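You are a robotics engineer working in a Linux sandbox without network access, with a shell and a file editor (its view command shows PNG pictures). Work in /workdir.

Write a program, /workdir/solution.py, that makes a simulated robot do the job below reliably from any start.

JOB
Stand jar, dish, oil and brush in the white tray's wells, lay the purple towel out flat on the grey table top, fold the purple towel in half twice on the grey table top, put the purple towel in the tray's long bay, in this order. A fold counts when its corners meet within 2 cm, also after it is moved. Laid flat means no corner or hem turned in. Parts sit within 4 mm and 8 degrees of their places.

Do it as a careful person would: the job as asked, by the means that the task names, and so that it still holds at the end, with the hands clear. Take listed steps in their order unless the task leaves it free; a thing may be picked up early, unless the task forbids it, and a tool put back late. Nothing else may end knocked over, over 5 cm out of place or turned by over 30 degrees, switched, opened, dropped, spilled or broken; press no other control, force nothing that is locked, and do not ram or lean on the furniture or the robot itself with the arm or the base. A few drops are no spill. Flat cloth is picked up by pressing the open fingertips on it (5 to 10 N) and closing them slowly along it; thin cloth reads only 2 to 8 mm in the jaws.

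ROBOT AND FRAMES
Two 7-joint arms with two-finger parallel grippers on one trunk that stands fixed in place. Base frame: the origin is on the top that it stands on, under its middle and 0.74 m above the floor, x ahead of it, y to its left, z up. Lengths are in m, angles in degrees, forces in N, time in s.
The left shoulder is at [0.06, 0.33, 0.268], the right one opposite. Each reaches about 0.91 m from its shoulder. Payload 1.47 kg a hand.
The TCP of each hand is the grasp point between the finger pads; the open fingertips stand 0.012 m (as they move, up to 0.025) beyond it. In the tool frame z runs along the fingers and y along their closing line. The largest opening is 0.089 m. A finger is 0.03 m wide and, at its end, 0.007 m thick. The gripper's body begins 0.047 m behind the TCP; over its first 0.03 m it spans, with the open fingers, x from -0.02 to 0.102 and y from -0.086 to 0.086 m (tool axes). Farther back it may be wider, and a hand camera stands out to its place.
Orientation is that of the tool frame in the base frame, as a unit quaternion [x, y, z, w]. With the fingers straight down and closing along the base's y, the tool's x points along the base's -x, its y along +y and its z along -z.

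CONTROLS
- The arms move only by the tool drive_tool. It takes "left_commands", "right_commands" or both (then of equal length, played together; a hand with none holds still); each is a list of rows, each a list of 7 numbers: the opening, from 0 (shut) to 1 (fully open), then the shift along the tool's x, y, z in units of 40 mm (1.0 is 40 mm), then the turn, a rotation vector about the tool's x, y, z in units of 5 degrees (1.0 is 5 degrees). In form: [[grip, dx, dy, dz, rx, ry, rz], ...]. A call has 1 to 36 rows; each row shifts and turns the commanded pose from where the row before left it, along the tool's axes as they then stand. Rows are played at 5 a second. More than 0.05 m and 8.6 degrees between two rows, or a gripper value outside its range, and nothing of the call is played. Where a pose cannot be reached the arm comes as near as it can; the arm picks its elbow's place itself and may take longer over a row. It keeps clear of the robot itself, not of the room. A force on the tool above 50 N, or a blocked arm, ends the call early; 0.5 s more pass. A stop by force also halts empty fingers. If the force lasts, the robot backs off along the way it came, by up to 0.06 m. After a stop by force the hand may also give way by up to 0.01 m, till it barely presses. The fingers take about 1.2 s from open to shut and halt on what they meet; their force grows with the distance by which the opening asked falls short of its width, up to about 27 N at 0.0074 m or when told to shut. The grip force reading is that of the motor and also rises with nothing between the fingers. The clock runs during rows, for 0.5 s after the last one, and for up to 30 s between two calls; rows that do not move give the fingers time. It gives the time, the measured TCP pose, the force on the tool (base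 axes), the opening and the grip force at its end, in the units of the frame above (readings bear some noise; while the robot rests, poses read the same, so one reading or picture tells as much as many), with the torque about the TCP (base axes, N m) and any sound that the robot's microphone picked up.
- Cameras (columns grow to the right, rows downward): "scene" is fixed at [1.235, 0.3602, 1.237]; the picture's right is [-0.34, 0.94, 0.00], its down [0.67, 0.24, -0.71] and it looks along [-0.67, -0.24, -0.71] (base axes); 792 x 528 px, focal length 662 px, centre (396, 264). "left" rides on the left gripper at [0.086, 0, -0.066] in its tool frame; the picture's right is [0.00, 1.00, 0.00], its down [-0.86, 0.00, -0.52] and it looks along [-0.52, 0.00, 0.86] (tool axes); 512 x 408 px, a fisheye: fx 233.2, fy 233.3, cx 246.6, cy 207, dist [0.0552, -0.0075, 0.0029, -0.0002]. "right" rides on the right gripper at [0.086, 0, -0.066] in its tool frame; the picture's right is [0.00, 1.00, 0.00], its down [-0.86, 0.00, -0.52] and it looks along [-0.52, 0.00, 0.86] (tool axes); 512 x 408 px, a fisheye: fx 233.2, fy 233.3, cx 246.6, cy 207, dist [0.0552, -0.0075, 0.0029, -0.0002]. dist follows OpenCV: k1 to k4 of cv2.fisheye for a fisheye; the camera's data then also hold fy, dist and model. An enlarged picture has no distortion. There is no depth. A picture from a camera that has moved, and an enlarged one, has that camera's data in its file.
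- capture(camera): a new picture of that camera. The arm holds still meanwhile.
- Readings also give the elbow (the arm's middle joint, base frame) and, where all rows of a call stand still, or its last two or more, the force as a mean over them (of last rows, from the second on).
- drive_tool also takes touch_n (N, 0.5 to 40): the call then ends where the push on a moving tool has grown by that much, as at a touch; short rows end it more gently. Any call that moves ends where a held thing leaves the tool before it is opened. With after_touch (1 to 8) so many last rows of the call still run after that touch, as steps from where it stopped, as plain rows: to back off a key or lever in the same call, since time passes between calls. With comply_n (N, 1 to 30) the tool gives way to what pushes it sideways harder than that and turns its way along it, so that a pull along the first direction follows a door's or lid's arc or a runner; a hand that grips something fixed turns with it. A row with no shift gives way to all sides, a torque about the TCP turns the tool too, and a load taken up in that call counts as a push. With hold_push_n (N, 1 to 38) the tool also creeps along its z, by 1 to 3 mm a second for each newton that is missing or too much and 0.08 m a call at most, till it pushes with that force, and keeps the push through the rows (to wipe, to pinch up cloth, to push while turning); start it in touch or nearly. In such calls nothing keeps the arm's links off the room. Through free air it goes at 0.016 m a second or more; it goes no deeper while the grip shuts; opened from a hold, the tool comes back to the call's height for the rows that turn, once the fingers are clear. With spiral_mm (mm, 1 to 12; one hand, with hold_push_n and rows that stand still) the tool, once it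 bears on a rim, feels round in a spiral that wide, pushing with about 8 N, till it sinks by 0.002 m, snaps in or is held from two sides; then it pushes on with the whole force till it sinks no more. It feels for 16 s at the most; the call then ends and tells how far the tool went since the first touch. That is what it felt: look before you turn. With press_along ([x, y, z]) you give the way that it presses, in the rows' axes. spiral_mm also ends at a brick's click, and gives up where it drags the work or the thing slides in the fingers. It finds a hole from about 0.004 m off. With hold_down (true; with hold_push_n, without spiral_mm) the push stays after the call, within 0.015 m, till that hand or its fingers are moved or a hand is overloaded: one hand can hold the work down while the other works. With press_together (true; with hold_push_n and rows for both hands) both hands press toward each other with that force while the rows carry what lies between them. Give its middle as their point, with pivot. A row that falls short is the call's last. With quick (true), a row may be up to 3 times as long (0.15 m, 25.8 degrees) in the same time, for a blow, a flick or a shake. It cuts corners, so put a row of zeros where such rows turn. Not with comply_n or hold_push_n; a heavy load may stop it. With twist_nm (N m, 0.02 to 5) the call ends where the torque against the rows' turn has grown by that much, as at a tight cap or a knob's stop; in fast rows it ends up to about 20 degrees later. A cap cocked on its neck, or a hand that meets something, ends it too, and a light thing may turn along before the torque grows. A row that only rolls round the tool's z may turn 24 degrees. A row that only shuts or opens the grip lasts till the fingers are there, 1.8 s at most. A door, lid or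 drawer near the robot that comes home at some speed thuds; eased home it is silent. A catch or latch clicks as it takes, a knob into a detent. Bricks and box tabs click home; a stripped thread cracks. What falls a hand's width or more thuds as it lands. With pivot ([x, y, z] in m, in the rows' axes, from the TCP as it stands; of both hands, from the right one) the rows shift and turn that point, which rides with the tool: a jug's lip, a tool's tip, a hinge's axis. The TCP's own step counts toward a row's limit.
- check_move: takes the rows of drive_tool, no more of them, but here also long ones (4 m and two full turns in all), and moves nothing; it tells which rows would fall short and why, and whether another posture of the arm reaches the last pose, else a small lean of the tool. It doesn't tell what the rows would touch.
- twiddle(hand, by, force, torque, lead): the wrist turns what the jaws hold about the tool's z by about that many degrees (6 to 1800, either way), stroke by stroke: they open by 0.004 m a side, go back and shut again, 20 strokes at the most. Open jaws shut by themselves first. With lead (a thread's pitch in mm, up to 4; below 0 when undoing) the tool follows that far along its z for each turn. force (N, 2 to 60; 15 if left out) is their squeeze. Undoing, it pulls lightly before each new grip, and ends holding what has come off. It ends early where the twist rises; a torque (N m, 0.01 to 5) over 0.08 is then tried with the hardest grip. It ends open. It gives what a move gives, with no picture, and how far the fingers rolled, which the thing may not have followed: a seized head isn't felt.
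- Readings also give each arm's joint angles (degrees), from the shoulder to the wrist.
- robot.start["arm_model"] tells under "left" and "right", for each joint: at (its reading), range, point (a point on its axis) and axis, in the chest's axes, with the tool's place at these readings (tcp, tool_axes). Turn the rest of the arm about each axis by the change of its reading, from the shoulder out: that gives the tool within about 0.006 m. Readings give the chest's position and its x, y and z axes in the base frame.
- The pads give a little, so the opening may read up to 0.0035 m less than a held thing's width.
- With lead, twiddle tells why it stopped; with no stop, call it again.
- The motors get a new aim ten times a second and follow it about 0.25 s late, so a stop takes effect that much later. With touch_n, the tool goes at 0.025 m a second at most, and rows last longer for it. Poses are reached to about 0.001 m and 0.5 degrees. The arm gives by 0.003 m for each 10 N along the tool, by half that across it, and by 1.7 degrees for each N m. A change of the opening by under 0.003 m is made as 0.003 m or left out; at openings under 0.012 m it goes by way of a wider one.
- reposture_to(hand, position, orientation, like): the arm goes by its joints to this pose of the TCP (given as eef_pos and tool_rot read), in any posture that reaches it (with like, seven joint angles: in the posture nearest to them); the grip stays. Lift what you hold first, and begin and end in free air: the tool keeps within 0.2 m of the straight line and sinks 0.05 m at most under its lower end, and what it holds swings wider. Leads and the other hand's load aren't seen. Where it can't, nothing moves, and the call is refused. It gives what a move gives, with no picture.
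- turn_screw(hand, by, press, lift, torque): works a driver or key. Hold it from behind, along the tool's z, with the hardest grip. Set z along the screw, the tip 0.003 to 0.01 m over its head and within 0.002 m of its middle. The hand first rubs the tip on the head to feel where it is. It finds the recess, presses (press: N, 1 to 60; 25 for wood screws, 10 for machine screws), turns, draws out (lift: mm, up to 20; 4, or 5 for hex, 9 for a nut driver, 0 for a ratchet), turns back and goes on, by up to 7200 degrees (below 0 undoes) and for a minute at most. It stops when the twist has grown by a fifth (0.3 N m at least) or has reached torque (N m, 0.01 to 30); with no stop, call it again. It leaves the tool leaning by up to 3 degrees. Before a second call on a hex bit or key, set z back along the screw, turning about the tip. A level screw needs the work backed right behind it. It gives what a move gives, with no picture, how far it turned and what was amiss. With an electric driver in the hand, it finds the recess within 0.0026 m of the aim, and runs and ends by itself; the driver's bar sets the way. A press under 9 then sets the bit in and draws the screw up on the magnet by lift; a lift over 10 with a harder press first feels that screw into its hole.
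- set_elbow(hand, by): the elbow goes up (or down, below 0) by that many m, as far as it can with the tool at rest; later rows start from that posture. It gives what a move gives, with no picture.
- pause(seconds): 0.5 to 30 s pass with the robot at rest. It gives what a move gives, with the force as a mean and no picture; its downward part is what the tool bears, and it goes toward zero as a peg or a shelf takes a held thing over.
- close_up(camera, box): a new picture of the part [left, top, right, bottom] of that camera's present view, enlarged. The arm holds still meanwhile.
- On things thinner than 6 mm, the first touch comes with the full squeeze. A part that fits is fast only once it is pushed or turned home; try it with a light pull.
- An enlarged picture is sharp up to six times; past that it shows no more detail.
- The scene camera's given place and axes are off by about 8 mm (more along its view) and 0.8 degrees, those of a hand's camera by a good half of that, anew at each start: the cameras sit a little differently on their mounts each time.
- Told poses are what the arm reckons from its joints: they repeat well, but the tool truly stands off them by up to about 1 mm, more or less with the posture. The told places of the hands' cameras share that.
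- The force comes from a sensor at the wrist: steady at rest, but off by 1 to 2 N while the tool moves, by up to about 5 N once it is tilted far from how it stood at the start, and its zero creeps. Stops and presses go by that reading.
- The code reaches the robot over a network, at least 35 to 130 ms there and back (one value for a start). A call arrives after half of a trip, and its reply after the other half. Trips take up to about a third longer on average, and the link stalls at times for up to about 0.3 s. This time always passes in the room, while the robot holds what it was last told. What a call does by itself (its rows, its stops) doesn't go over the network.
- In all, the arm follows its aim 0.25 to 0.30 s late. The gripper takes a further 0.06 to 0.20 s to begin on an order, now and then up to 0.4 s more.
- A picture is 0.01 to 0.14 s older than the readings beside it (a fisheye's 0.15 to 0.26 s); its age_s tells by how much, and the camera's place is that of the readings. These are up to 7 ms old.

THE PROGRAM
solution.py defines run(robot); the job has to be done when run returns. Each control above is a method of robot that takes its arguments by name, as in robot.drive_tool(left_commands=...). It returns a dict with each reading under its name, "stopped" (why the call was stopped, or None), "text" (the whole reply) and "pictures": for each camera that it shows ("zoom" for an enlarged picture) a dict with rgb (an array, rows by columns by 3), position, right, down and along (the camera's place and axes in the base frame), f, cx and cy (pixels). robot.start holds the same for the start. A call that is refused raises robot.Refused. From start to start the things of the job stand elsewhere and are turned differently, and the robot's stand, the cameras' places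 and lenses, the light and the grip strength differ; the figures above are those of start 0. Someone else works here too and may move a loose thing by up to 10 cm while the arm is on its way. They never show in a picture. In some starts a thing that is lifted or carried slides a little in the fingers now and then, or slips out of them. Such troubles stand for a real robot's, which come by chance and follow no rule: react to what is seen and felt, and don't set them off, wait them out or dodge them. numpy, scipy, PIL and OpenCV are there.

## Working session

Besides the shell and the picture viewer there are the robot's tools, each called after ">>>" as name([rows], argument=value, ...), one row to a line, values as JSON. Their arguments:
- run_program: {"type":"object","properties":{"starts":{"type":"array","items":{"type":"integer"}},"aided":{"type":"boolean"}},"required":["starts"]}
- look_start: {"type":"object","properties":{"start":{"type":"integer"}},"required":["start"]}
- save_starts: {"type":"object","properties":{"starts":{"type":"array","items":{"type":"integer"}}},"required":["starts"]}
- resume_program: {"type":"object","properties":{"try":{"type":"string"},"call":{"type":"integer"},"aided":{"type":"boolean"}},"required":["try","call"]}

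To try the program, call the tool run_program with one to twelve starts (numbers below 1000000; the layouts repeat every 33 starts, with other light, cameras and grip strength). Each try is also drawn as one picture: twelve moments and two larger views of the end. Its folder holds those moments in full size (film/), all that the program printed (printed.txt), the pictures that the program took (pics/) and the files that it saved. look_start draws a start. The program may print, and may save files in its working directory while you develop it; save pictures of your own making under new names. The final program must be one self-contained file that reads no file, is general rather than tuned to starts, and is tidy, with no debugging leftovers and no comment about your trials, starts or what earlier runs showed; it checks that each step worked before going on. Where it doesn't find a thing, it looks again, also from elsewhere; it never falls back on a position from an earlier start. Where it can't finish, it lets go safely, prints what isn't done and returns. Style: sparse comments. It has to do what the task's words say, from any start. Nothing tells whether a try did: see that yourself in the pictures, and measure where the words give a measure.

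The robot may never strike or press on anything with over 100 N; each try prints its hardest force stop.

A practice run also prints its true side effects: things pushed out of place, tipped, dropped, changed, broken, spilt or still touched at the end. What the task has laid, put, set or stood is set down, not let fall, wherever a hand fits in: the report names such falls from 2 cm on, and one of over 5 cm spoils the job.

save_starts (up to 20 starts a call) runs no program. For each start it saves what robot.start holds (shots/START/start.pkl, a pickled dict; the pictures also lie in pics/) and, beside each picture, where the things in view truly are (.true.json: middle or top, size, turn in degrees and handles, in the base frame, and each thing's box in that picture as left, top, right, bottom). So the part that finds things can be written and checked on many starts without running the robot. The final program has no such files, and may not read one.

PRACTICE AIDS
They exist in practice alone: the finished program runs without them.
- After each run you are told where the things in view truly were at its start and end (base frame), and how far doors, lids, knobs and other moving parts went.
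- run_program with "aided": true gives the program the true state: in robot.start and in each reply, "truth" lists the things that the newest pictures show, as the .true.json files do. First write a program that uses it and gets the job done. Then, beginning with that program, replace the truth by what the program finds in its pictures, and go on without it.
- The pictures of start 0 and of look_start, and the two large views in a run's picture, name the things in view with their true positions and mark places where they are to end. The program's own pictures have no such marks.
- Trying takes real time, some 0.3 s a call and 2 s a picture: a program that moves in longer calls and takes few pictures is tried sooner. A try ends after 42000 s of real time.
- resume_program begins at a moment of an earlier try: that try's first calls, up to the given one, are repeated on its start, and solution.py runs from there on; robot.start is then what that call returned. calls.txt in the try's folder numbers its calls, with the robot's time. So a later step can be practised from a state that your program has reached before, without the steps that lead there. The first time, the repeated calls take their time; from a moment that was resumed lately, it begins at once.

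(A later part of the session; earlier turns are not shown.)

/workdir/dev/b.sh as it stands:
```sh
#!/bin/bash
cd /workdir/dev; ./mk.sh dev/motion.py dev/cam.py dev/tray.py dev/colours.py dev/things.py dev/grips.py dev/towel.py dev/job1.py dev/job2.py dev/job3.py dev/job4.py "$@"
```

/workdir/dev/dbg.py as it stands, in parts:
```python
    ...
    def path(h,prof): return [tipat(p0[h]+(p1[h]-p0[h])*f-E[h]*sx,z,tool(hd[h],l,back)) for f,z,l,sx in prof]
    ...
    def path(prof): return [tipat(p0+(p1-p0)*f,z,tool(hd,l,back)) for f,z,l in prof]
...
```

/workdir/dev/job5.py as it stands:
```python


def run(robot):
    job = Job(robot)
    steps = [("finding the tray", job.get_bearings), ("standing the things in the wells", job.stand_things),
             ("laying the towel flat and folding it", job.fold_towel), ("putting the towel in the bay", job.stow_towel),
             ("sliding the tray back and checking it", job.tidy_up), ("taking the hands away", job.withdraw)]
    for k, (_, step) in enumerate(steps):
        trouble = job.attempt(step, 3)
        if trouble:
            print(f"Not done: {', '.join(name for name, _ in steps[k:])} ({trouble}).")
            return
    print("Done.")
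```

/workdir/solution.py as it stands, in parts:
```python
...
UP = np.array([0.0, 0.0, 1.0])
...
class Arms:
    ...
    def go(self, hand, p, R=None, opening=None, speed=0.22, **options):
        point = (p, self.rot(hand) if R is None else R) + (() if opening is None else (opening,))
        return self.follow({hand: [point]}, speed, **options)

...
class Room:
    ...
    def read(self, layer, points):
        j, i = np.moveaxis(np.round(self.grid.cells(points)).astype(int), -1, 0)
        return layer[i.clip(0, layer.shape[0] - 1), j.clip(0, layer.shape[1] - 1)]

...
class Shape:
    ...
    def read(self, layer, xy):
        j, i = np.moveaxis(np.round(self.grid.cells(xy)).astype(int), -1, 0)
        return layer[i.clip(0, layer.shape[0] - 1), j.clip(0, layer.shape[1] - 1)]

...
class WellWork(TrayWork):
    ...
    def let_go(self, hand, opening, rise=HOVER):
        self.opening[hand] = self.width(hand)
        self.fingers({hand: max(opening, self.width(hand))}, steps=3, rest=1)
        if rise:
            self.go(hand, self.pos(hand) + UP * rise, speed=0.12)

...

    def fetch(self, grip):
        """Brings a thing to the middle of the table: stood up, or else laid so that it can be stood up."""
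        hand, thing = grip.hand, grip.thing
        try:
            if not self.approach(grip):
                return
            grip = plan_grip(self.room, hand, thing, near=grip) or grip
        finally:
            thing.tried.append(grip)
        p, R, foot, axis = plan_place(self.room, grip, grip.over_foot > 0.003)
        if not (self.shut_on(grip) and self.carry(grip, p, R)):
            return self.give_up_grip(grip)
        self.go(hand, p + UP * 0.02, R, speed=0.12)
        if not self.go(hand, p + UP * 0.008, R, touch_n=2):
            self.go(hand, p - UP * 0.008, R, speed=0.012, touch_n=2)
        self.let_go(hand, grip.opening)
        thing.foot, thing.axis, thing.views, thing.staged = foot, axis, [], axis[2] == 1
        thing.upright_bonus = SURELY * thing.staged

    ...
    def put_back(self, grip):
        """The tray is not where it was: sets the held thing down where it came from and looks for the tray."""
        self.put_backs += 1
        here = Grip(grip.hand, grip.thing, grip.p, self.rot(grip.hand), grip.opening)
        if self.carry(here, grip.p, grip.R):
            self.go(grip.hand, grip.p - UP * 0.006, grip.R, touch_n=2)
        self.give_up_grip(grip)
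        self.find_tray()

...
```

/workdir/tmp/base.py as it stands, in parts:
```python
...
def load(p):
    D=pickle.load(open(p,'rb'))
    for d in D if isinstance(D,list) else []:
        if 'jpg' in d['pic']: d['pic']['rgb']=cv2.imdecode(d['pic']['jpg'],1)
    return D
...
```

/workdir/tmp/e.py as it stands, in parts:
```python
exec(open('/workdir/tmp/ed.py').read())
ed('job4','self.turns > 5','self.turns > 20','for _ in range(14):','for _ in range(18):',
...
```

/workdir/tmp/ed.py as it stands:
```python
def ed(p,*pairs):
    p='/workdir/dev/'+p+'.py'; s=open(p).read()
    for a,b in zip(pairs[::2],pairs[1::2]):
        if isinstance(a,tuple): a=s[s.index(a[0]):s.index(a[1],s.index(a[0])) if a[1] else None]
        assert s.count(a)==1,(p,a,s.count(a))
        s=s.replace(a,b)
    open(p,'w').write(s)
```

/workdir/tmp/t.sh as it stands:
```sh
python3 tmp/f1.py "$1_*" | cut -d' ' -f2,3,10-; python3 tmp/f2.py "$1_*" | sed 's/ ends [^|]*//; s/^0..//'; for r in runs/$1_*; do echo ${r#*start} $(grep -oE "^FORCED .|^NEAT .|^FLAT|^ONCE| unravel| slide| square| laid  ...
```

```bash
cd /workdir && python3 - <<'E'
exec(open('/workdir/tmp/ed.py').read())
ed('job2','''        self.go(hand, p + UP * 0.02, R, speed=0.12)
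        if not self.go(hand, p + UP * 0.008, R, touch_n=2):
            self.go(hand, p - UP * 0.008, R, speed=0.012, touch_n=2)
        self.let_go(hand, grip.opening)
''','''        self.lower(hand, p, R)
        self.let_go(hand, grip.opening)
''','''    def fetch(self, grip):
''','''    def lower(self, hand, p, R):
        self.go(hand, p + UP * 0.02, R, speed=0.12)
        if not self.go(hand, p + UP * 0.008, R, touch_n=2):
            self.go(hand, p - UP * 0.008, R, speed=0.012, touch_n=2)

    def fetch(self, grip):
''','''            self.go(grip.hand, grip.p - UP * 0.006, grip.R, touch_n=2)
''','''            self.lower(grip.hand, grip.p, grip.R)
''')
E
dev/b.sh dev/job5.py; cp solution.py dev/final_v3.py; diff dev/final_v2.py dev/final_v3.py; python3 -m pyflakes solution.py 2>&1 | head
```

```text
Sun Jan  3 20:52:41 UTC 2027
892a893
> TAIL_DRIFT = 0.004  # a dragged packet trails towards its creased side
1112,1113c1113,1114
<             pose, score = spot_tray(view, self.empty_wells, *(() if len(self.empty_wells) > 2 else (self.tray[2], 80)))
<             pose, _, met = fit_tray([view], pose, self.empty_wells)
---
>             pose, score = spot_tray(view, self.empty_wells, *(() if len(self.empty_wells) > 2 else (self.tray[2], 90)))
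>             pose, _, met = fit_tray([view], self.right_way_round(view, pose), self.empty_wells)
1118a1120,1127
>     def right_way_round(self, view, pose):
>         """The outline is the same from both ends; what stands in the wells tells them apart."""
>         seated = [Thing(name) for name in WELLS if name not in self.empty_wells]
>         opposite = at(pose, wrap(pose[2] + 180))
>         fits = [sum(t.match([view], at(on_tray(q, WELLS[t.name][:2]), BAY_FLOOR)[None], UP[None])[0] for t in seated)
>                 for q in (pose, opposite)]
>         return opposite if fits[1] > fits[0] + SURELY * len(seated) else pose
> 
1176c1185,1186
<                     self.tray = route[len(path) - 1]
---
>                     off = [np.linalg.norm(q - self.pos("left")) + np.linalg.norm(S - self.rot("left")) / 10 for q, S in path]
>                     self.tray = route[int(np.argmin(off))]
1290a1301,1305
>     def lower(self, hand, p, R):
>         self.go(hand, p + UP * 0.02, R, speed=0.12)
>         if not self.go(hand, p + UP * 0.008, R, touch_n=2):
>             self.go(hand, p - UP * 0.008, R, speed=0.012, touch_n=2)
> 
1303,1305c1318
<         self.go(hand, p + UP * 0.02, R, speed=0.12)
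<         if not self.go(hand, p + UP * 0.008, R, touch_n=2):
<             self.go(hand, p - UP * 0.008, R, speed=0.012, touch_n=2)
---
>         self.lower(hand, p, R)
1390c1403
<             self.go(grip.hand, grip.p - UP * 0.006, grip.R, touch_n=2)
---
>             self.lower(grip.hand, grip.p, grip.R)
1744c1757,1758
<         path += [pose(on_tray(self.tray, (0, y)), z, ahead) for y, z in ((-0.215, 0.06), (-0.03, 0.06), (0.025, 0.04), (0.043, 0.02))
---
>         path += [pose(on_tray(self.tray, (-TAIL_DRIFT, y)), z, ahead)
>                  for y, z in ((-0.215, 0.06), (-0.03, 0.06), (0.025, 0.04), (0.043, 0.02))
1791c1805
<         spots = off_tray(self.tray, shape.line)
---
>         spots = off_tray(self.tray, Shape(shape.views, TRAY_TOP + 0.012).line)  # the height of cloth that lay on the rim
python3.13: No module named pyflakes
```

>>> run_program(starts=[2012,2013,2014,2015,2016,2017,2018,2019,2020,2021,2022,2023])

```text
start 2012: the program ran to its end; ended at 958 s after 537 calls; force stops 0; side effects: none; picture: runs/080_start2012/film.png
truly, at the start (base frame, m): manicure tray middle [0.326, 0.255, 0.009], turned -55.0 degrees; hand cream jar middle [0.288, -0.258, 0.025], turned 95.0 degrees; dappen dish middle [0.214, -0.263, 0.019], turned -70.0 degrees; cuticle oil bottle middle [0.359, -0.324, 0.013], turned 94.0 degrees; dust brush middle [0.37, -0.48, 0.016], turned -91.0 degrees; purple towel middle [0.463, -0.416, 0.021], its own corners [[0.39, -0.335, 0.028], [0.592, -0.394, 0.004], [0.453, -0.53, 0.003], [0.467, -0.34, 0.007]], 27% lying open; grey table top top [0.225, -0.05, 0.0], turned 90.0 degrees; tray's long bay top [0.296, 0.234, 0.004], turned -55.0 degrees; care board middle [0.27, -0.376, 0.003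], turned 89.0 degrees
truly, at the end (base frame, m): manicure tray middle [0.328, 0.256, 0.009], turned -55.0 degrees; hand cream jar middle [0.403, 0.385, 0.023], turned 62.0 degrees; dappen dish middle [0.433, 0.339, 0.019], turned -126.0 degrees; cuticle oil bottle middle [0.457, 0.303, 0.042], turned -41.0 degrees; dust brush middle [0.482, 0.271, 0.042], turned -160.0 degrees; purple towel middle [0.301, 0.235, 0.016], its own corners [[0.185, 0.234, 0.026], [0.182, 0.225, 0.022], [0.181, 0.223, 0.014], [0.183, 0.225, 0.007]], 28% lying open; grey table top top [0.225, -0.05, 0.0], turned 90.0 degrees; tray's long bay top [0.298, 0.235, 0.004], turned -55.0 degrees; care board middle [0.27, -0.376, 0.003], turned 89.0 degrees
Done.

start 2013: the program ran to its end; ended at 1143 s after 606 calls; force stops 0; side effects: none; picture: runs/080_start2013/film.png
truly, at the start (base frame, m): manicure tray middle [0.312, 0.238, 0.009], turned -98.0 degrees; hand cream jar middle [0.237, -0.254, 0.024], turned 22.0 degrees; dappen dish middle [0.228, -0.388, 0.02], turned -107.0 degrees; cuticle oil bottle middle [0.316, -0.495, 0.044], turned 0.0 degrees; dust brush middle [0.2, -0.51, 0.013], turned -85.0 degrees; purple towel middle [0.48, -0.365, 0.022], its own corners [[0.4, -0.291, 0.027], [0.607, -0.33, 0.004], [0.48, -0.478, 0.003], [0.477, -0.289, 0.007]], 27% lying open; grey table top top [0.225, -0.05, 0.0], turned 90.0 degrees; tray's long bay top [0.276, 0.243, 0.004], turned -98.0 degrees; care board middle [0.279, -0.385, 0.003], turned 93.0 degrees
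truly, at the end (base frame, m): manicure tray middle [0.314, 0.239, 0.009], turned -99.0 degrees; hand cream jar middle [0.458, 0.281, 0.023], turned -48.0 degrees; dappen dish middle [0.449, 0.226, 0.019], turned 170.0 degrees; cuticle oil bottle middle [0.44, 0.184, 0.042], turned -120.0 degrees; dust brush middle [0.435, 0.143, 0.042], turned 121.0 degrees; purple towel middle [0.278, 0.245, 0.016], its own corners [[0.191, 0.32, 0.029], [0.182, 0.317, 0.023], [0.179, 0.317, 0.012], [0.187, 0.319, 0.007]], 27% lying open; grey table top top [0.225, -0.05, 0.0], turned 90.0 degrees; tray's long bay top [0.279, 0.244, 0.004], turned -99.0 degrees; care board middle [0.279, -0.385, 0.003], turned 93.0 degrees
Done.

start 2014: the program ran to its end; ended at 979 s after 544 calls; force stops 0; side effects: none; picture: runs/080_start2014/film.png
truly, at the start (base frame, m): manicure tray middle [0.381, 0.318, 0.009], turned 128.0 degrees; hand cream jar middle [0.305, -0.239, 0.024], turned 135.0 degrees; dappen dish middle [0.221, -0.237, 0.019], turned -144.0 degrees; cuticle oil bottle middle [0.24, -0.321, 0.044], turned -180.0 degrees; dust brush middle [0.353, -0.425, 0.012], turned 86.0 degrees; purple towel middle [0.481, -0.392, 0.022], its own corners [[0.407, -0.31, 0.027], [0.61, -0.367, 0.004], [0.471, -0.505, 0.003], [0.484, -0.315, 0.007]], 27% lying open; grey table top top [0.225, -0.05, 0.0], turned 90.0 degrees; tray's long bay top [0.41, 0.34, 0.004], turned 128.0 degrees; care board middle [0.265, -0.37, 0.003], turned 90.0 degrees
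truly, at the end (base frame, m): manicure tray middle [0.382, 0.317, 0.009], turned 128.0 degrees; hand cream jar middle [0.317, 0.184, 0.023], turned -96.0 degrees; dappen dish middle [0.282, 0.227, 0.019], turned -24.0 degrees; cuticle oil bottle middle [0.253, 0.263, 0.042], turned -52.0 degrees; dust brush middle [0.228, 0.294, 0.042], turned 160.0 degrees; purple towel middle [0.409, 0.335, 0.016], its own corners [[0.527, 0.338, 0.027], [0.53, 0.346, 0.023], [0.529, 0.346, 0.014], [0.526, 0.339, 0.007]], 27% lying open; grey table top top [0.225, -0.05, 0.0], turned 90.0 degrees; tray's long bay top [0.41, 0.339, 0.004], turned 128.0 degrees; care board middle [0.265, -0.37, 0.003], turned 90.0 degrees
Done.

start 2015: the program ran to its end; ended at 969 s after 546 calls; force stops 0; side effects: none; picture: runs/080_start2015/film.png
truly, at the start (base frame, m): manicure tray middle [0.451, 0.306, 0.009], turned 164.0 degrees; hand cream jar middle [0.268, -0.288, 0.025], turned 87.0 degrees; dappen dish middle [0.299, -0.407, 0.021], turned 96.0 degrees; cuticle oil bottle middle [0.247, -0.351, 0.044], turned 55.0 degrees; dust brush middle [0.174, -0.485, 0.012], turned 73.0 degrees; purple towel middle [0.473, -0.371, 0.022], its own corners [[0.4, -0.289, 0.027], [0.603, -0.349, 0.004], [0.461, -0.484, 0.003], [0.477, -0.295, 0.007]], 28% lying open; grey table top top [0.225, -0.05, 0.0], turned 90.0 degrees; tray's long bay top [0.461, 0.341, 0.004], turned 164.0 degrees; care board middle [0.263, -0.373, 0.003], turned 87.0 degrees
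truly, at the end (base frame, m): manicure tray middle [0.449, 0.306, 0.009], turned 164.0 degrees; hand cream jar middle [0.473, 0.158, 0.023], turned -111.0 degrees; dappen dish middle [0.419, 0.175, 0.019], turned -96.0 degrees; cuticle oil bottle middle [0.376, 0.187, 0.042], turned -167.0 degrees; dust brush middle [0.337, 0.197, 0.042], turned -166.0 degrees; purple towel middle [0.457, 0.341, 0.016], its own corners [[0.543, 0.416, 0.029], [0.545, 0.426, 0.022], [0.541, 0.427, 0.013], [0.544, 0.421, 0.007]], 27% lying open; grey table top top [0.225, -0.05, 0.0], turned 90.0 degrees; tray's long bay top [0.459, 0.34, 0.004], turned 164.0 degrees; care board middle [0.263, -0.373, 0.003], turned 87.0 degrees
Done.

start 2016: the program ran to its end; ended at 1067 s after 575 calls; force stops 0; side effects: none; picture: runs/080_start2016/film.png
truly, at the start (base frame, m): manicure tray middle [0.359, 0.288, 0.009], turned -176.0 degrees; hand cream jar middle [0.303, -0.252, 0.024], turned 85.0 degrees; dappen dish middle [0.298, -0.496, 0.021], turned -130.0 degrees; cuticle oil bottle middle [0.29, -0.441, 0.044], turned -80.0 degrees; dust brush middle [0.214, -0.353, 0.038], turned 13.0 degrees; purple towel middle [0.45, -0.299, 0.022], its own corners [[0.372, -0.222, 0.027], [0.578, -0.267, 0.004], [0.447, -0.412, 0.003], [0.449, -0.222, 0.007]], 27% lying open; grey table top top [0.225, -0.05, 0.0], turned 90.0 degrees; tray's long bay top [0.357, 0.324, 0.004], turned -176.0 degrees
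truly, at the end (base frame, m): manicure tray middle [0.359, 0.286, 0.009], turned -176.0 degrees; hand cream jar middle [0.435, 0.158, 0.023], turned -73.0 degrees; dappen dish middle [0.379, 0.154, 0.019], turned 77.0 degrees; cuticle oil bottle middle [0.334, 0.151, 0.042], turned 100.0 degrees; dust brush middle [0.293, 0.145, 0.042], turned -162.0 degrees; purple towel middle [0.354, 0.323, 0.016], its own corners [[0.41, 0.423, 0.027], [0.407, 0.43, 0.021], [0.404, 0.433, 0.013], [0.406, 0.429, 0.007]], 27% lying open; grey table top top [0.225, -0.05, 0.0], turned 90.0 degrees; tray's long bay top [0.357, 0.322, 0.004], turned -176.0 degrees; care board middle [0.278, -0.387, 0.003], turned 95.0 degrees
truly, parts that move: pink order box wall top turns from 90 (shut) to 0 (open) degrees: -0 at the start, -0 to -0 on the way, -0 at the end; pink order box front wall turns from 90 (shut) to 0 (open) degrees: -0 at the start, -0 to -0 on the way, -0 at the end; pink order box inner wall turns from 90 (shut) to 0 (open) degrees: -0 at the start, -0 to -0 on the way, -0 at the end
Done.

start 2017: the program ran to its end; ended at 1019 s after 545 calls; force stops 0; side effects: none; picture: runs/080_start2017/film.png
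truly, at the start (base frame, m): manicure tray middle [0.322, 0.293, 0.009], turned -109.0 degrees; hand cream jar middle [0.225, -0.28, 0.025], turned 108.0 degrees; dappen dish middle [0.232, -0.465, 0.02], turned 86.0 degrees; cuticle oil bottle middle [0.21, -0.355, 0.044], turned 161.0 degrees; dust brush middle [0.296, -0.449, 0.044], turned -155.0 degrees; purple towel middle [0.451, -0.332, 0.022], its own corners [[0.358, -0.274, 0.027], [0.569, -0.274, 0.004], [0.472, -0.444, 0.003], [0.434, -0.258, 0.007]], 27% lying open; grey table top top [0.225, -0.05, 0.0], turned 90.0 degrees; tray's long bay top [0.288, 0.304, 0.004], turned -109.0 degrees
truly, at the end (base frame, m): manicure tray middle [0.323, 0.291, 0.009], turned -108.0 degrees; hand cream jar middle [0.471, 0.31, 0.023], turned 34.0 degrees; dappen dish middle [0.454, 0.257, 0.019], turned -41.0 degrees; cuticle oil bottle middle [0.438, 0.217, 0.042], turned 58.0 degrees; dust brush middle [0.427, 0.177, 0.042], turned 92.0 degrees; purple towel middle [0.283, 0.299, 0.016], its own corners [[0.203, 0.383, 0.025], [0.197, 0.385, 0.019], [0.2, 0.384, 0.013], [0.207, 0.387, 0.007]], 27% lying open; grey table top top [0.225, -0.05, 0.0], turned 90.0 degrees; tray's long bay top [0.288, 0.302, 0.004], turned -108.0 degrees; care board middle [0.251, -0.361, 0.003], turned 108.0 degrees
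Done.

start 2018: the program ran to its end; ended at 967 s after 545 calls; force stops 0; side effects: none; picture: runs/080_start2018/film.png
truly, at the start (base frame, m): manicure tray middle [0.352, 0.275, 0.009], turned -164.0 degrees; hand cream jar middle [0.303, -0.232, 0.024], turned 0.0 degrees; dappen dish middle [0.294, -0.327, 0.021], turned -174.0 degrees; cuticle oil bottle middle [0.236, -0.318, 0.044], turned 121.0 degrees; dust brush middle [0.242, -0.455, 0.044], turned 85.0 degrees; purple towel middle [0.446, -0.392, 0.022], its own corners [[0.361, -0.324, 0.027], [0.571, -0.348, 0.004], [0.454, -0.505, 0.003], [0.438, -0.316, 0.007]], 27% lying open; grey table top top [0.225, -0.05, 0.0], turned 90.0 degrees; tray's long bay top [0.342, 0.31, 0.004], turned -164.0 degrees; care board middle [0.25, -0.36, 0.003], turned 85.0 degrees
truly, at the end (base frame, m): manicure tray middle [0.353, 0.274, 0.009], turned -164.0 degrees; hand cream jar middle [0.454, 0.164, 0.023], turned -114.0 degrees; dappen dish middle [0.4, 0.149, 0.019], turned 38.0 degrees; cuticle oil bottle middle [0.357, 0.137, 0.042], turned -29.0 degrees; dust brush middle [0.317, 0.122, 0.042], turned -88.0 degrees; purple towel middle [0.338, 0.314, 0.016], its own corners [[0.367, 0.431, 0.026], [0.366, 0.432, 0.02], [0.364, 0.429, 0.013], [0.37, 0.422, 0.007]], 27% lying open; grey table top top [0.225, -0.05, 0.0], turned 90.0 degrees; tray's long bay top [0.343, 0.308, 0.004], turned -164.0 degrees; care board middle [0.25, -0.36, 0.003], turned 85.0 degrees
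Done.

start 2019: the program ran to its end; ended at 1084 s after 595 calls; force stops 0; side effects: none; picture: runs/080_start2019/film.png
truly, at the start (base frame, m): manicure tray middle [0.351, 0.305, 0.009], turned -156.0 degrees; hand cream jar middle [0.309, -0.33, 0.023], turned -167.0 degrees; dappen dish middle [0.208, -0.439, 0.019], turned -94.0 degrees; cuticle oil bottle middle [0.221, -0.29, 0.044], turned -7.0 degrees; dust brush middle [0.263, -0.44, 0.044], turned 95.0 degrees; purple towel middle [0.478, -0.366, 0.022], its own corners [[0.41, -0.28, 0.027], [0.609, -0.349, 0.004], [0.462, -0.478, 0.003], [0.486, -0.29, 0.007]], 27% lying open; grey table top top [0.225, -0.05, 0.0], turned 90.0 degrees; tray's long bay top [0.336, 0.338, 0.004], turned -156.0 degrees
truly, at the end (base frame, m): manicure tray middle [0.351, 0.304, 0.009], turned -156.0 degrees; hand cream jar middle [0.465, 0.209, 0.023], turned 54.0 degrees; dappen dish middle [0.414, 0.187, 0.019], turned 92.0 degrees; cuticle oil bottle middle [0.373, 0.169, 0.042], turned -178.0 degrees; dust brush middle [0.336, 0.15, 0.042], turned -52.0 degrees; purple towel middle [0.338, 0.338, 0.016], its own corners [[0.358, 0.449, 0.025], [0.356, 0.459, 0.02], [0.348, 0.458, 0.013], [0.349, 0.456, 0.007]], 28% lying open; grey table top top [0.225, -0.05, 0.0], turned 90.0 degrees; tray's long bay top [0.337, 0.337, 0.004], turned -156.0 degrees; care board middle [0.254, -0.345, 0.003], turned 95.0 degrees
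Done.

start 2020: the program ran to its end; ended at 966 s after 530 calls; force stops 0; side effects: none; picture: runs/080_start2020/film.png
truly, at the start (base frame, m): manicure tray middle [0.397, 0.309, 0.009], turned 33.0 degrees; hand cream jar middle [0.214, -0.238, 0.024], turned 135.0 degrees; dappen dish middle [0.239, -0.335, 0.021], turned 76.0 degrees; cuticle oil bottle middle [0.34, -0.42, 0.013], turned -91.0 degrees; dust brush middle [0.216, -0.474, 0.044], turned -154.0 degrees; purple towel middle [0.471, -0.399, 0.022], its own corners [[0.374, -0.348, 0.027], [0.585, -0.331, 0.004], [0.501, -0.508, 0.003], [0.448, -0.326, 0.007]], 27% lying open; grey table top top [0.225, -0.05, 0.0], turned 90.0 degrees; tray's long bay top [0.416, 0.278, 0.004], turned 33.0 degrees; care board middle [0.242, -0.37, 0.003], turned 91.0 degrees
truly, at the end (base frame, m): manicure tray middle [0.396, 0.307, 0.009], turned 33.0 degrees; hand cream jar middle [0.269, 0.385, 0.023], turned -168.0 degrees; dappen dish middle [0.316, 0.415, 0.019], turned 111.0 degrees; cuticle oil bottle middle [0.354, 0.44, 0.042], turned -102.0 degrees; dust brush middle [0.386, 0.461, 0.042], turned -128.0 degrees; purple towel middle [0.411, 0.276, 0.016], its own corners [[0.4, 0.16, 0.024], [0.412, 0.149, 0.019], [0.411, 0.159, 0.013], [0.414, 0.163, 0.007]], 28% lying open; grey table top top [0.225, -0.05, 0.0], turned 90.0 degrees; tray's long bay top [0.416, 0.277, 0.004], turned 33.0 degrees; care board middle [0.242, -0.37, 0.003], turned 91.0 degrees
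truly, parts that move: pink order box inner wall turns from 90 (shut) to 0 (open) degrees: -0 at the start, -0 to -0 on the way, -0 at the end
Done.

start 2021: the program ran to its end; ended at 952 s after 537 calls; force stops 0; side effects: none; picture: runs/080_start2021/film.png
truly, at the start (base frame, m): manicure tray middle [0.355, 0.228, 0.009], turned -92.0 degrees; hand cream jar middle [0.284, -0.233, 0.023], turned -111.0 degrees; dappen dish middle [0.275, -0.4, 0.021], turned -103.0 degrees; cuticle oil bottle middle [0.224, -0.48, 0.044], turned -179.0 degrees; dust brush middle [0.29, -0.303, 0.044], turned -143.0 degrees; purple towel middle [0.45, -0.348, 0.022], its own corners [[0.364, -0.281, 0.027], [0.574, -0.303, 0.004], [0.46, -0.461, 0.003], [0.441, -0.273, 0.007]], 27% lying open; grey table top top [0.225, -0.05, 0.0], turned 90.0 degrees; tray's long bay top [0.319, 0.23, 0.004], turned -92.0 degrees; care board middle [0.265, -0.37, 0.003], turned 90.0 degrees
truly, at the end (base frame, m): manicure tray middle [0.355, 0.228, 0.009], turned -92.0 degrees; hand cream jar middle [0.49, 0.29, 0.023], turned -170.0 degrees; dappen dish middle [0.491, 0.234, 0.019], turned -172.0 degrees; cuticle oil bottle middle [0.487, 0.19, 0.042], turned 103.0 degrees; dust brush middle [0.487, 0.148, 0.042], turned 120.0 degrees; purple towel middle [0.315, 0.228, 0.016], its own corners [[0.215, 0.292, 0.026], [0.214, 0.294, 0.02], [0.214, 0.292, 0.013], [0.221, 0.294, 0.007]], 26% lying open; grey table top top [0.225, -0.05, 0.0], turned 90.0 degrees; tray's long bay top [0.319, 0.229, 0.004], turned -92.0 degrees; care board middle [0.265, -0.37, 0.003], turned 90.0 degrees
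Done.

start 2022: the program ran to its end; ended at 1057 s after 572 calls; force stops 0; side effects: none; picture: runs/080_start2022/film.png
truly, at the start (base frame, m): manicure tray middle [0.366, 0.306, 0.009], turned -130.0 degrees; hand cream jar middle [0.224, -0.309, 0.025], turned 15.0 degrees; dappen dish middle [0.245, -0.386, 0.021], turned 177.0 degrees; cuticle oil bottle middle [0.181, -0.524, 0.013], turned -90.0 degrees; dust brush middle [0.318, -0.395, 0.038], turned -108.0 degrees; purple towel middle [0.48, -0.375, 0.022], its own corners [[0.395, -0.306, 0.027], [0.605, -0.331, 0.004], [0.488, -0.488, 0.003], [0.472, -0.299, 0.007]], 27% lying open; grey table top top [0.225, -0.05, 0.0], turned 90.0 degrees; tray's long bay top [0.338, 0.329, 0.004], turned -130.0 degrees; care board middle [0.26, -0.381, 0.003], turned 94.0 degrees
truly, at the end (base frame, m): manicure tray middle [0.366, 0.306, 0.009], turned -130.0 degrees; hand cream jar middle [0.511, 0.27, 0.023], turned -83.0 degrees; dappen dish middle [0.476, 0.227, 0.019], turned 70.0 degrees; cuticle oil bottle middle [0.447, 0.193, 0.042], turned 32.0 degrees; dust brush middle [0.421, 0.161, 0.042], turned 120.0 degrees; purple towel middle [0.339, 0.329, 0.016], its own corners [[0.307, 0.439, 0.028], [0.299, 0.445, 0.019], [0.297, 0.442, 0.013], [0.299, 0.441, 0.007]], 28% lying open; grey table top top [0.225, -0.05, 0.0], turned 90.0 degrees; tray's long bay top [0.339, 0.329, 0.004], turned -130.0 degrees; care board middle [0.26, -0.381, 0.003], turned 94.0 degrees
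Done.

start 2023: the program ran to its end; ended at 1066 s after 600 calls; force stops 0; side effects: none; picture: runs/080_start2023/film.png
truly, at the start (base frame, m): manicure tray middle [0.32, 0.268, 0.009], turned -116.0 degrees; hand cream jar middle [0.272, -0.26, 0.025], turned 85.0 degrees; dappen dish middle [0.221, -0.374, 0.021], turned 59.0 degrees; cuticle oil bottle middle [0.179, -0.241, 0.013], turned 86.0 degrees; dust brush middle [0.297, -0.463, 0.044], turned -113.0 degrees; purple towel middle [0.46, -0.417, 0.022], its own corners [[0.387, -0.335, 0.027], [0.59, -0.396, 0.004], [0.448, -0.53, 0.003], [0.464, -0.341, 0.007]], 27% lying open; grey table top top [0.225, -0.05, 0.0], turned 90.0 degrees; tray's long bay top [0.287, 0.284, 0.004], turned -116.0 degrees
truly, at the end (base frame, m): manicure tray middle [0.321, 0.268, 0.009], turned -115.0 degrees; hand cream jar middle [0.47, 0.268, 0.023], turned 2.0 degrees; dappen dish middle [0.446, 0.219, 0.019], turned -45.0 degrees; cuticle oil bottle middle [0.426, 0.18, 0.042], turned -10.0 degrees; dust brush middle [0.411, 0.142, 0.042], turned 146.0 degrees; purple towel middle [0.287, 0.282, 0.016], its own corners [[0.228, 0.382, 0.022], [0.216, 0.375, 0.026], [0.215, 0.379, 0.013], [0.217, 0.38, 0.007]], 28% lying open; grey table top top [0.225, -0.05, 0.0], turned 90.0 degrees; tray's long bay top [0.288, 0.283, 0.004], turned -115.0 degrees; care board middle [0.265, -0.345, 0.003], turned 85.0 degrees
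Done.
```

```bash
cd /workdir && cat > tmp/m80.py <<'E'
import numpy as np
R={
2012:([.328,.256,-55],[[.403,.385],[.433,.339],[.457,.303],[.482,.271]],[[185,234,26],[182,225,22],[181,223,14],[183,225,7]]),
2013:([.314,.239,-99],[[.458,.281],[.449,.226],[.44,.184],[.435,.143]],[[191,320,29],[182,317,23],[179,317,12],[187,319,7]]),
2014:([.382,.317,128],[[.317,.184],[.282,.227],[.253,.263],[.228,.294]],[[527,338,27],[530,346,23],[529,346,14],[526,339,7]]),
2015:([.449,.306,164],[[.473,.158],[.419,.175],[.376,.187],[.337,.197]],[[543,416,29],[545,426,22],[541,427,13],[544,421,7]]),
2016:([.359,.286,-176],[[.435,.158],[.379,.154],[.334,.151],[.293,.145]],[[410,423,27],[407,430,21],[404,433,13],[406,429,7]]),
2017:([.323,.291,-108],[[.471,.31],[.454,.257],[.438,.217],[.427,.177]],[[203,383,25],[197,385,19],[200,384,13],[207,387,7]]),
2018:([.353,.274,-164],[[.454,.164],[.4,.149],[.357,.137],[.317,.122]],[[367,431,26],[366,432,20],[364,429,13],[370,422,7]]),
2019:([.351,.304,-156],[[.465,.209],[.414,.187],[.373,.169],[.336,.15]],[[358,449,25],[356,459,20],[348,458,13],[349,456,7]]),
2020:([.396,.307,33],[[.269,.385],[.316,.415],[.354,.44],[.386,.461]],[[400,160,24],[412,149,19],[411,159,13],[414,163,7]]),
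2021:([.355,.228,-92],[[.49,.29],[.491,.234],[.487,.19],[.487,.148]],[[215,292,26],[214,294,20],[214,292,13],[221,294,7]]),
2022:([.366,.306,-130],[[.511,.27],[.476,.227],[.447,.193],[.421,.161]],[[307,439,28],[299,445,19],[297,442,13],[299,441,7]]),
2023:([.321,.268,-115],[[.47,.268],[.446,.219],[.426,.18],[.411,.142]],[[228,382,22],[216,375,26],[215,379,13],[217,380,7]]),
}
W=np.array([(-0.065,0.133),(-0.009,0.133),(0.036,0.133),(0.076,0.133)])
def rep(R):
  for k,(t,it,C) in R.items():
    a=np.radians(t[2]); Q=np.array([[np.cos(a),np.sin(a)],[-np.sin(a),np.cos(a)]])
    e=((np.array(it)-t[:2])@Q.T-W)*1000; C=np.array(C,float); D=C[:,None]-C[None]
    c=(C[:,:2]-np.array(t[:2])*1000)@Q.T
    print(k,'wells mm',np.linalg.norm(e,axis=1).round(1),'corners from above %.0f, 3d %.0f'%(np.linalg.norm(D[...,:2],axis=-1).max(),np.linalg.norm(D,axis=-1).max()),(c[:3]-c[3]).round().tolist(),c[3].round())
if __name__=='__main__': rep(R)
E
python3 tmp/m80.py
```

```text
2012 wells mm [3.4 1.4 0.6 1.8] corners from above 12, 3d 21 [[-6.0, 7.0], [-1.0, -1.0], [0.0, -3.0]] [ -58. -137.]
2013 wells mm [2.8 2.5 1.4 1.5] corners from above 12, 3d 22 [[-2.0, 4.0], [3.0, -5.0], [3.0, -8.0]] [ -59. -138.]
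2014 wells mm [0.2 1.3 2.1 2.6] corners from above 9, 3d 20 [[-1.0, -0.0], [3.0, -7.0], [4.0, -7.0]] [ -71. -127.]
2015 wells mm [2.9 2.1 2.  3.1] corners from above 11, 3d 23 [[-0.0, 5.0], [0.0, -5.0], [5.0, -5.0]] [ -60. -137.]
2016 wells mm [1.9 1.7 1.6 3.1] corners from above 12, 3d 21 [[-4.0, 6.0], [-1.0, -1.0], [2.0, -4.0]] [ -57. -139.]
2017 wells mm [2.2 2.3 1.4 1.2] corners from above 10, 3d 19 [[5.0, -3.0], [5.0, -9.0], [5.0, -6.0]] [ -55. -140.]
2018 wells mm [1.9 1.7 2.1 3.2] corners from above 11, 3d 21 [[0.0, -9.0], [1.0, -11.0], [4.0, -8.0]] [ -57. -138.]
2019 wells mm [0.5 1.1 1.4 1.6] corners from above 13, 3d 21 [[-5.0, 10.0], [-8.0, 0.0], [0.0, -2.0]] [ -60. -140.]
2020 wells mm [1.9 1.4 1.9 1.7] corners from above 16, 3d 22 [[-13.0, 5.0], [-9.0, -11.0], [-5.0, -2.0]] [ -63. -131.]
2021 wells mm [1.7 3.2 2.6 1.8] corners from above 7, 3d 20 [[2.0, -6.0], [0.0, -7.0], [2.0, -7.0]] [ -61. -136.]
2022 wells mm [1.4 2.4 2.3 2.4] corners from above 10, 3d 23 [[-4.0, 7.0], [-3.0, -3.0], [1.0, -2.0]] [ -60. -138.]
2023 wells mm [2.9 1.2 0.9 1.8] corners from above 14, 3d 20 [[-6.0, 9.0], [5.0, 1.0], [2.0, -1.0]] [ -58. -142.]
```

View /workdir/runs/080_start2020/film.png

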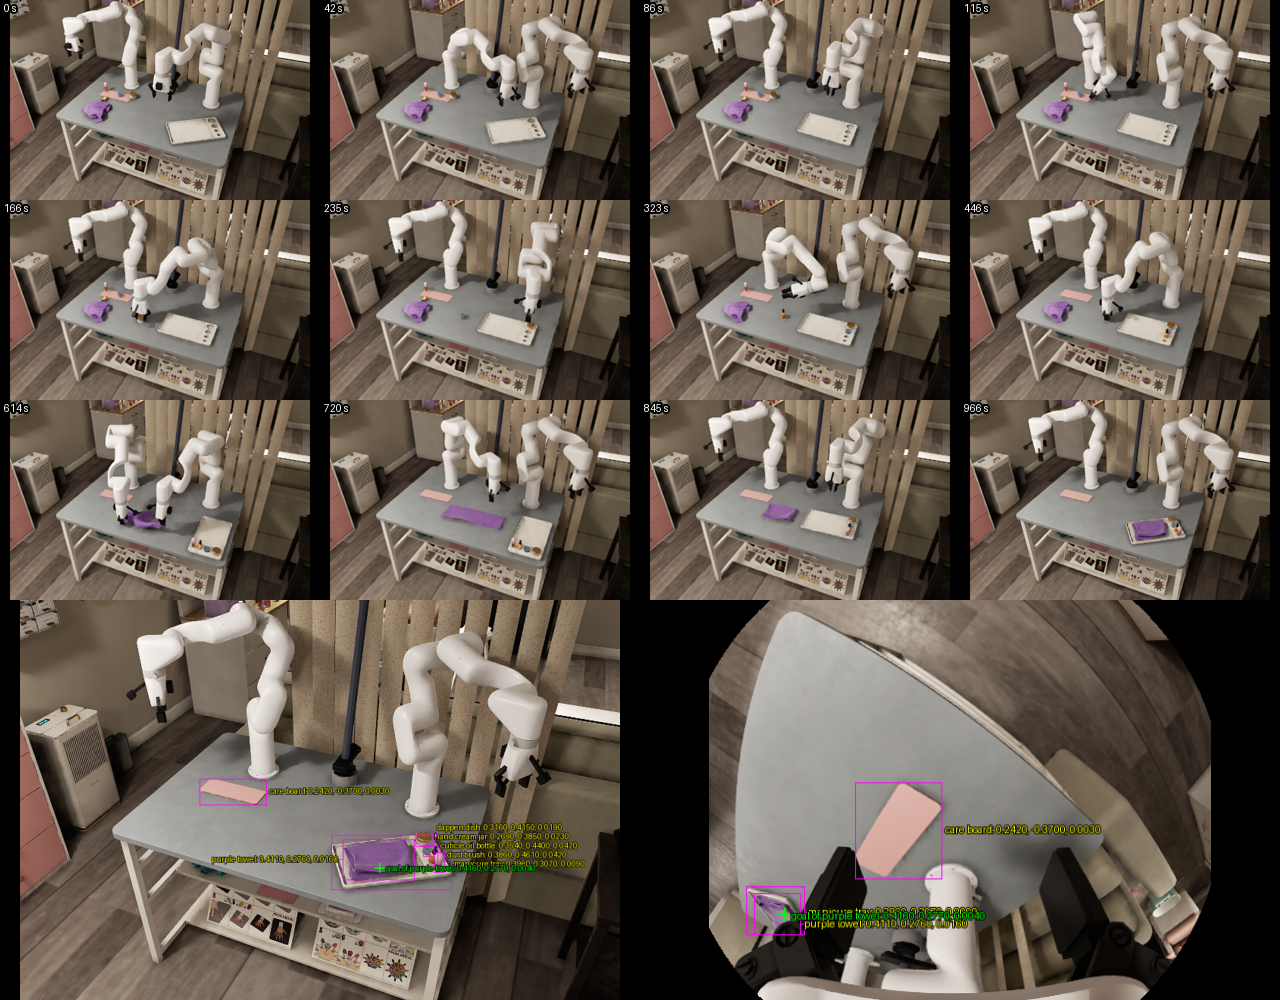

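```bash
cd /workdir && python3 - <<'E'
import sys; sys.path.insert(0,'tmp')
from m80 import *
E=[]
for k,(t,it,C) in R.items():
    a=np.radians(t[2]); Q=np.array([[np.cos(a),np.sin(a)],[-np.sin(a),np.cos(a)]])
    E.append(((np.array(it)-t[:2])@Q.T-W)*1000)
E=np.array(E); print(E.mean(0).round(1)); print(E.std(0).round(1))
import json,glob
f=sorted(glob.glob('shots/*/pics/*scene*.true.json'))
print(len(f)); j=json.load(open(f[0])); print(json.dumps(j)[:3000])
E
```

```text
[[ 0.2  1.3]
 [-0.2  1.2]
 [-0.8  0.3]
 [ 0.1  2.1]]
[[1.4 1.1]
 [1.2 1. ]
 [1.2 1. ]
 [0.6 0.6]]
40
{"time_s": 0.0, "things": [{"name": "manicure tray", "centre": [0.312, 0.238, 0.009], "size": [0.2, 0.35, 0.018], "yaw": -98.0, "tilt": 0, "foot_top_z": [0.0, 0.018], "box": [402, 300, 538, 442]}, {"name": "hand cream jar", "centre": [0.237, -0.255, 0.024], "size": [0.05, 0.05, 0.038], "yaw": 22.0, "tilt": 13, "foot_top_z": [-0.002, 0.05], "box": [282, 274, 304, 298]}, {"name": "dappen dish", "centre": [0.228, -0.388, 0.02], "size": [0.036, 0.036, 0.03], "yaw": -107.0, "tilt": 20, "foot_top_z": [-0.002, 0.042], "box": [241, 264, 255, 280]}, {"name": "cuticle oil bottle", "centre": [0.316, -0.495, 0.044], "size": [0.026, 0.026, 0.076], "yaw": 0.0, "tilt": 0, "foot_top_z": [0.006, 0.082], "box": [187, 267, 200, 293]}, {"name": "dust brush", "centre": [0.199, -0.51, 0.013], "size": [0.029, 0.029, 0.076], "yaw": -85.0, "tilt": 86, "foot_top_z": [-0.009, 0.035], "box": [204, 244, 221, 269]}, {"name": "purple towel", "centre": [0.48, -0.365, 0.022], "corners": [[0.403, -0.446, 0.005], [0.48, -0.478, 0.003], [0.597, -0.316, 0.003], [0.4, -0.291, 0.027]], "top_z": 0.053, "own_corners": [[0.4, -0.291, 0.027], [0.607, -0.33, 0.004], [0.48, -0.478, 0.003], [0.477, -0.289, 0.007]], "lies_open": 0.27, "box": [165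, 314, 250, 399]}, {"name": "grey table top", "top": [0.225, -0.05, 0.0], "size": [1.18, 0.78], "yaw": 90.0}, {"name": "tray's long bay", "top": [0.276, 0.243, 0.004], "size": [0.19, 0.266], "yaw": -98.0}]}
```

```bash
cd /workdir && ls -lt dev/*.py | sed -n 8,26p | awk '{print $8,$9}' | tr '\n' ' '; echo; cut -c1-210 dev/e31.py; cut -c1-200 dev/e33.py dev/e34.py
```

```text
15:33 dev/v6.py 15:31 dev/things.py 15:03 dev/e37.py 15:03 dev/rec.py 15:03 dev/v5.py 15:03 dev/grips.py 15:03 dev/motion.py 14:25 dev/v4.py 14:18 dev/e36.py 12:56 dev/v.py 11:38 dev/e32.py 11:04 dev/v3.py 10:43 dev/e35.py 10:15 dev/final_v1.py 09:16 dev/e34.py 08:52 dev/v2.py 08:52 dev/e33.py 08:46 dev/tray.py 08:46 dev/colours.py 
def fold_once(self, shape):
        near_right, far_right, far_left, near_left = (
            self.sharpen(hand, corner, shape) for hand, corner in zip(("right", "right", "left", "left"), shape.quad()))
        along = unit(far_right - far_left)
        inward = -perp(along)
        self.ang=bearing(-inward)
        depth,zs=((0.030,0.014),(0.040,0.017))[self.v1]
        Pinch.KINDS['one ply']=(depth,depth+0.018,0.004,0.004,20)
        ends = {"left": (far_left, near_left - inward * (depth+0.002), along), "right": (far_right, near_right - inward * (depth+0.002), -along)}
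        pinches = {h: Pinch("one ply", far + CORNER_IN * e, inward, bearing(e)) for h, (far, _, e) in ends.items()}
        if not self.pinch(pinches):
            return
        sweep = [(0.1, 0.03, -10, 0.001), (0.25, 0.068, 0, 0.002), (0.5, 0.122-depth, 0, 0.002),
                 (0.78, 0.067, 0, 0.002), (0.98, 0.035, 0, 0.002), (1, 0.017, 0, 0.001)]
        paths = {}
        for h, (_, near, e) in ends.items():
            a, b = pinches[h].held, near + CORNER_IN * e + along * PLY_SHIFT
            paths[h] = [tips_at(a + (b - a) * f - e * apart, z, tool(bearing(e), lean, bearing(-inward)))
                        for f, z, lean, apart in sweep]
        if self.move_cloth(paths, 0.1):
            self.mark('OHELD')
            self.follow({h:[(self.pos(h)+at(inward,0)*0.022,self.rot(h),0.05)]*3 for h in HANDS},0.03)
            self.mark('OPEN')
            self.follow({h:[(at(self.pos(h)[:2]+inward*f,z+0.023),self.rot(h)) for f,z in ((0.008,zs),(depth+0.02,zs),(depth+0.025,zs+0.02))] for h in HANDS},0.04)
            self.follow({h: [(at(self.pos(h), 0.15), self.rot(h))] for h in HANDS}, 0.15)
        self.towel = shape.middle + inward * SHORT / 4
Rec.fold_once=fold_once
def stow(self, shape):
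        middle, across, long_way, size = shape.frame()
        off=(0,0.018)[self.v2]
        crease = middle + long_way * size[1] / 2-across*off
        pinch = Pinch("crease", crease, -long_way, bearing(-perp(long_way)))
        self.use("left")
        self.gaps('S0')
        if not self.pinch({"left": pinch}, push=6):
            return
        self.mark('SP')
        ahead = perp(way(self.tray[2]))
        def pose(xy, z, towards, lean=15):
            return tips_at(xy, z, tool(bearing(-perp(towards)), lean, bearing(towards)))
        if self.v2:
            path = [pose(pinch.held, 0.02, long_way, -20), pose(pinch.held + long_way * 0.02, 0.03, long_way,-20)]
            path += [pose(on_tray(self.tray, (-off, y)), z, ahead,l) for y, z,l in ((-0.205, 0.038,-20), (-0.1, 0.038,-20), (-0.03, 0.025,-20), (0.04, 0.018,-20), (0.052, 0.016,0))]
        else:
            path = [pose(pinch.held, 0.025, long_way, -20), pose(pinch.held + long_way * 0.01, 0.03, long_way)]
            path += [pose(on_tray(self.tray, (0, y)), z, ahead) for y, z in ((-0.215, 0.06), (-0.03, 0.06), (0.02, 0.04), (0.03, 0.02))]
        self.towel = on_tray(self.tray, (0, -0.036))
        self.move_cloth({"left": path[:3]}, 0.08); self.mark('S1')
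        if self.move_cloth({"left": path[3:]}, 0.08):
            self.mark('S2')
            self.go("left", self.pos("left") + at(ahead, 0) * 0.012, opening=0.04, speed=0.03)
            self.fingers({"left": 0.04}, rest=1)
            self.go("left", self.pos("left") + UP * 0.12, speed=0.1)
Rec.stow=stow
def run(robot):
    A=Rec(robot); A.limit=900
    try:
        A.find_tray(); A.calibrate('left'); A.calibrate('right')
        A.v1,A.v2=divmod(int(A.tray[0]*1e6)%4,2); log('VARIANT',A.v1,A.v2)
        home=A.move_tray(TRAY_ASIDE); A.room.survey(A.tray)
        for k in range(7):
            s=A.see_towel()
            if s.is_flat(0.016): break
            A.flatten(s,k); A.hands_off()
        log('FLAT',A.now(),s.is_flat(0.016))
        if s.is_flat(0.016):
            A.fold_once(s); A.hands_off(); s=A.see_towel(0.008); A.gaps('ONCE')
            if s.cover>0.6: return
            A.fold_again(s); A.hands_off(); s=A.see_towel(0.014); A.gaps('TWICE')
            if s.cover>0.3: return
            middle,_,lw,size=s.frame()
            goal=middle+lw*(0.28-middle[1])/lw[1]
            A.move_tray(vec(max(goal[0],0.36),0.28,bearing(lw)-90))
            s=A.see_towel(0.014); A.stow(s); A.hands_off(); s=A.see_towel(0.018); A.gaps('STOWED')
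    except Exception:
        log(traceback.format_exc()); print('EXC',traceback.format_exc()[-100:])
    finally: A.save()
def run(robot):
    A=Rec(robot)
    try:
        A.fix['left']=FIX; A.tray=vec(0.3523,0.276,2.8); A.empty_wells=[]
        play=A.play
        def slow(rows,**k):
            r=play(rows,**k)
            o=A.call('close_up',camera='scene',box=[330,200,600,420]); b=A.T['dust brush']; t=A.T['manicure tray']
            log(len(rows['left']),A.pos('left'),'hd %.0f'%split(A.rot('left'))[0],np.round(A.force('left'),1),np.round(A.state['left_joint angles']),A.state['left_elbow'],b['centre'],b['tilt'],t['cent
            return r
        A.play=slow
        A.move_tray(vec(0.3364,0.3333,-133.3138),SIDE)
    except Exception: log(traceback.format_exc())
    finally: A.save()
def run(robot):
    A=Rec(robot); rnd=np.random.default_rng(int(robot.start['pictures']['scene']['rgb'].sum())%1000); out=[]
    A.park('left'); h='right'
    while len(out)<110:
        xy=SHOULDER[h]+rnd.uniform(0.1,0.24)*way(rnd.uniform(-80,75)); hd=rnd.uniform(-180,180); lean=rnd.uniform(-42,64); R=tool(hd,lean,hd); p=at(xy,0.025)
        sp=min(plain_posture(h,p+UP*z,R)[1] for z in (0,HOVER))
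        if sp<=0: continue
        try:
            A.look(h,handy(h,xy,0.25),0.25,radial(h,xy)) if 0 else A.travel(h,handy(h,xy,0.25),tool(radial(h,xy)))
            A.travel(h,p+UP*HOVER,R,0.07,clear=p[2]+HOVER+0.04)
            t=A.call('check_move',right_commands=A.rows({h:[(p,R)]},0.1)[h])['text']
        except Exception as e: t='EXC '+str(e)
        out.append((p,hd,lean,sp,t,A.state['right_joint angles']))
    pickle.dump(out,open('probe.pkl','wb'))
```

```bash
cd /workdir && for r in $(grep -l "3d" runs/0[5-7]*/log.txt runs/0[5-7]*/printed.txt 2>/dev/null); do echo "${r#runs/} $(grep '3d' $r | sed -E 's/^(REP )?([^ ]+) .*xy ([0-9]+) 3d ([0-9]+).*/\2:\3,\4/' | tr '\n' ' ' | cut -c1-170)"; done | sed 's/_start/_/; s#/log.txt##' | head -60
```

```text
068_0 r0:8,23 r1:8,21 r2:8,21 l0:10,21 
068_1 r0:8,21 r1:8,21 r2:8,21 l0:8,23 
068_10 r0:11,23 r1:9,21 r2:10,21 l0:12,23 
068_12 r0:14,22 r1:11,20 r2:11,20 l0:11,22 
068_2 r0:11,23 r1:12,22 r2:12,22 l0:10,23 
068_22 r0:14,22 r1:13,20 r2:11,19 l0:16,22 
068_31 r0:6,23 r1:7,22 r2:7,21 l0:9,23 
068_4 r0:9,20 r1:9,21 r2:9,21 l0:9,21 
068_5 r0:8,23 r1:9,21 r2:9,21 l0:8,23 
068_6 r0:22,26 r1:14,19 r2:15,19 l0:19,22 
068_7 r0:16,21 r1:13,19 r2:13,20 l0:13,22 
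068_9 r0:12,23 r1:12,22 r2:12,22 l0:11,23 
069_11 r0:9,22 r1:10,22 r2:10,22 
069_13 r0:13,25 r1:14,18 r2:14,18 l0:14,17 l1:13,17 l2:14,17 end:13,17 
069_15 r0:9,23 r1:9,21 r2:9,21 l0:13,22 l1:10,20 l2:11,21 end:11,21 
069_17 r0:24,30 r1:22,25 r2:22,27 l0:25,28 l1:24,27 l2:25,28 end:24,28 
069_18 r0:7,22 r1:7,21 r2:7,21 l0:9,21 l1:9,21 l2:10,23 end:9,22 
069_6 r0:9,22 r1:8,21 r2:8,22 l0:15,24 l1:14,23 l2:14,23 end:15,23 
069_7 r0:9,24 r1:9,23 r2:9,23 l0:10,23 l1:10,22 l2:10,21 end:10,21 
070_11 r0:9,25 r1:10,21 r2:10,21 mv:10,21 end:10,20 
070_17 r0:8,23 r1:7,21 r2:7,21 end:9,18 
070_20 r0:13,24 r1:13,22 r2:13,22 mv:12,21 end:13,19 
070_21 r0:8,22 r1:8,20 r2:9,20 end:14,21 
070_22 r0:8,24 r1:7,22 r2:7,22 end:10,21 
070_23 r0:21,31 r1:20,28 r2:20,28 end:20,29 
070_25 r0:10,21 r1:9,20 r2:9,20 mv:10,20 end:9,20 
070_26 r0:14,23 r1:10,20 r2:10,20 mv:10,20 end:17,21 
070_6 r0:217,217 r1:216,217 r0:15,25 r1:15,23 r2:14,23 end:18,23 
066_31/printed.txt start:19,28 corner:16,22 bulge:17,23 bulge2:16,23 corner:17,22 
067_31/printed.txt start:19,28 stroke:18,26 stroke:15,22 stroke:13,21 corner:12,21 
```

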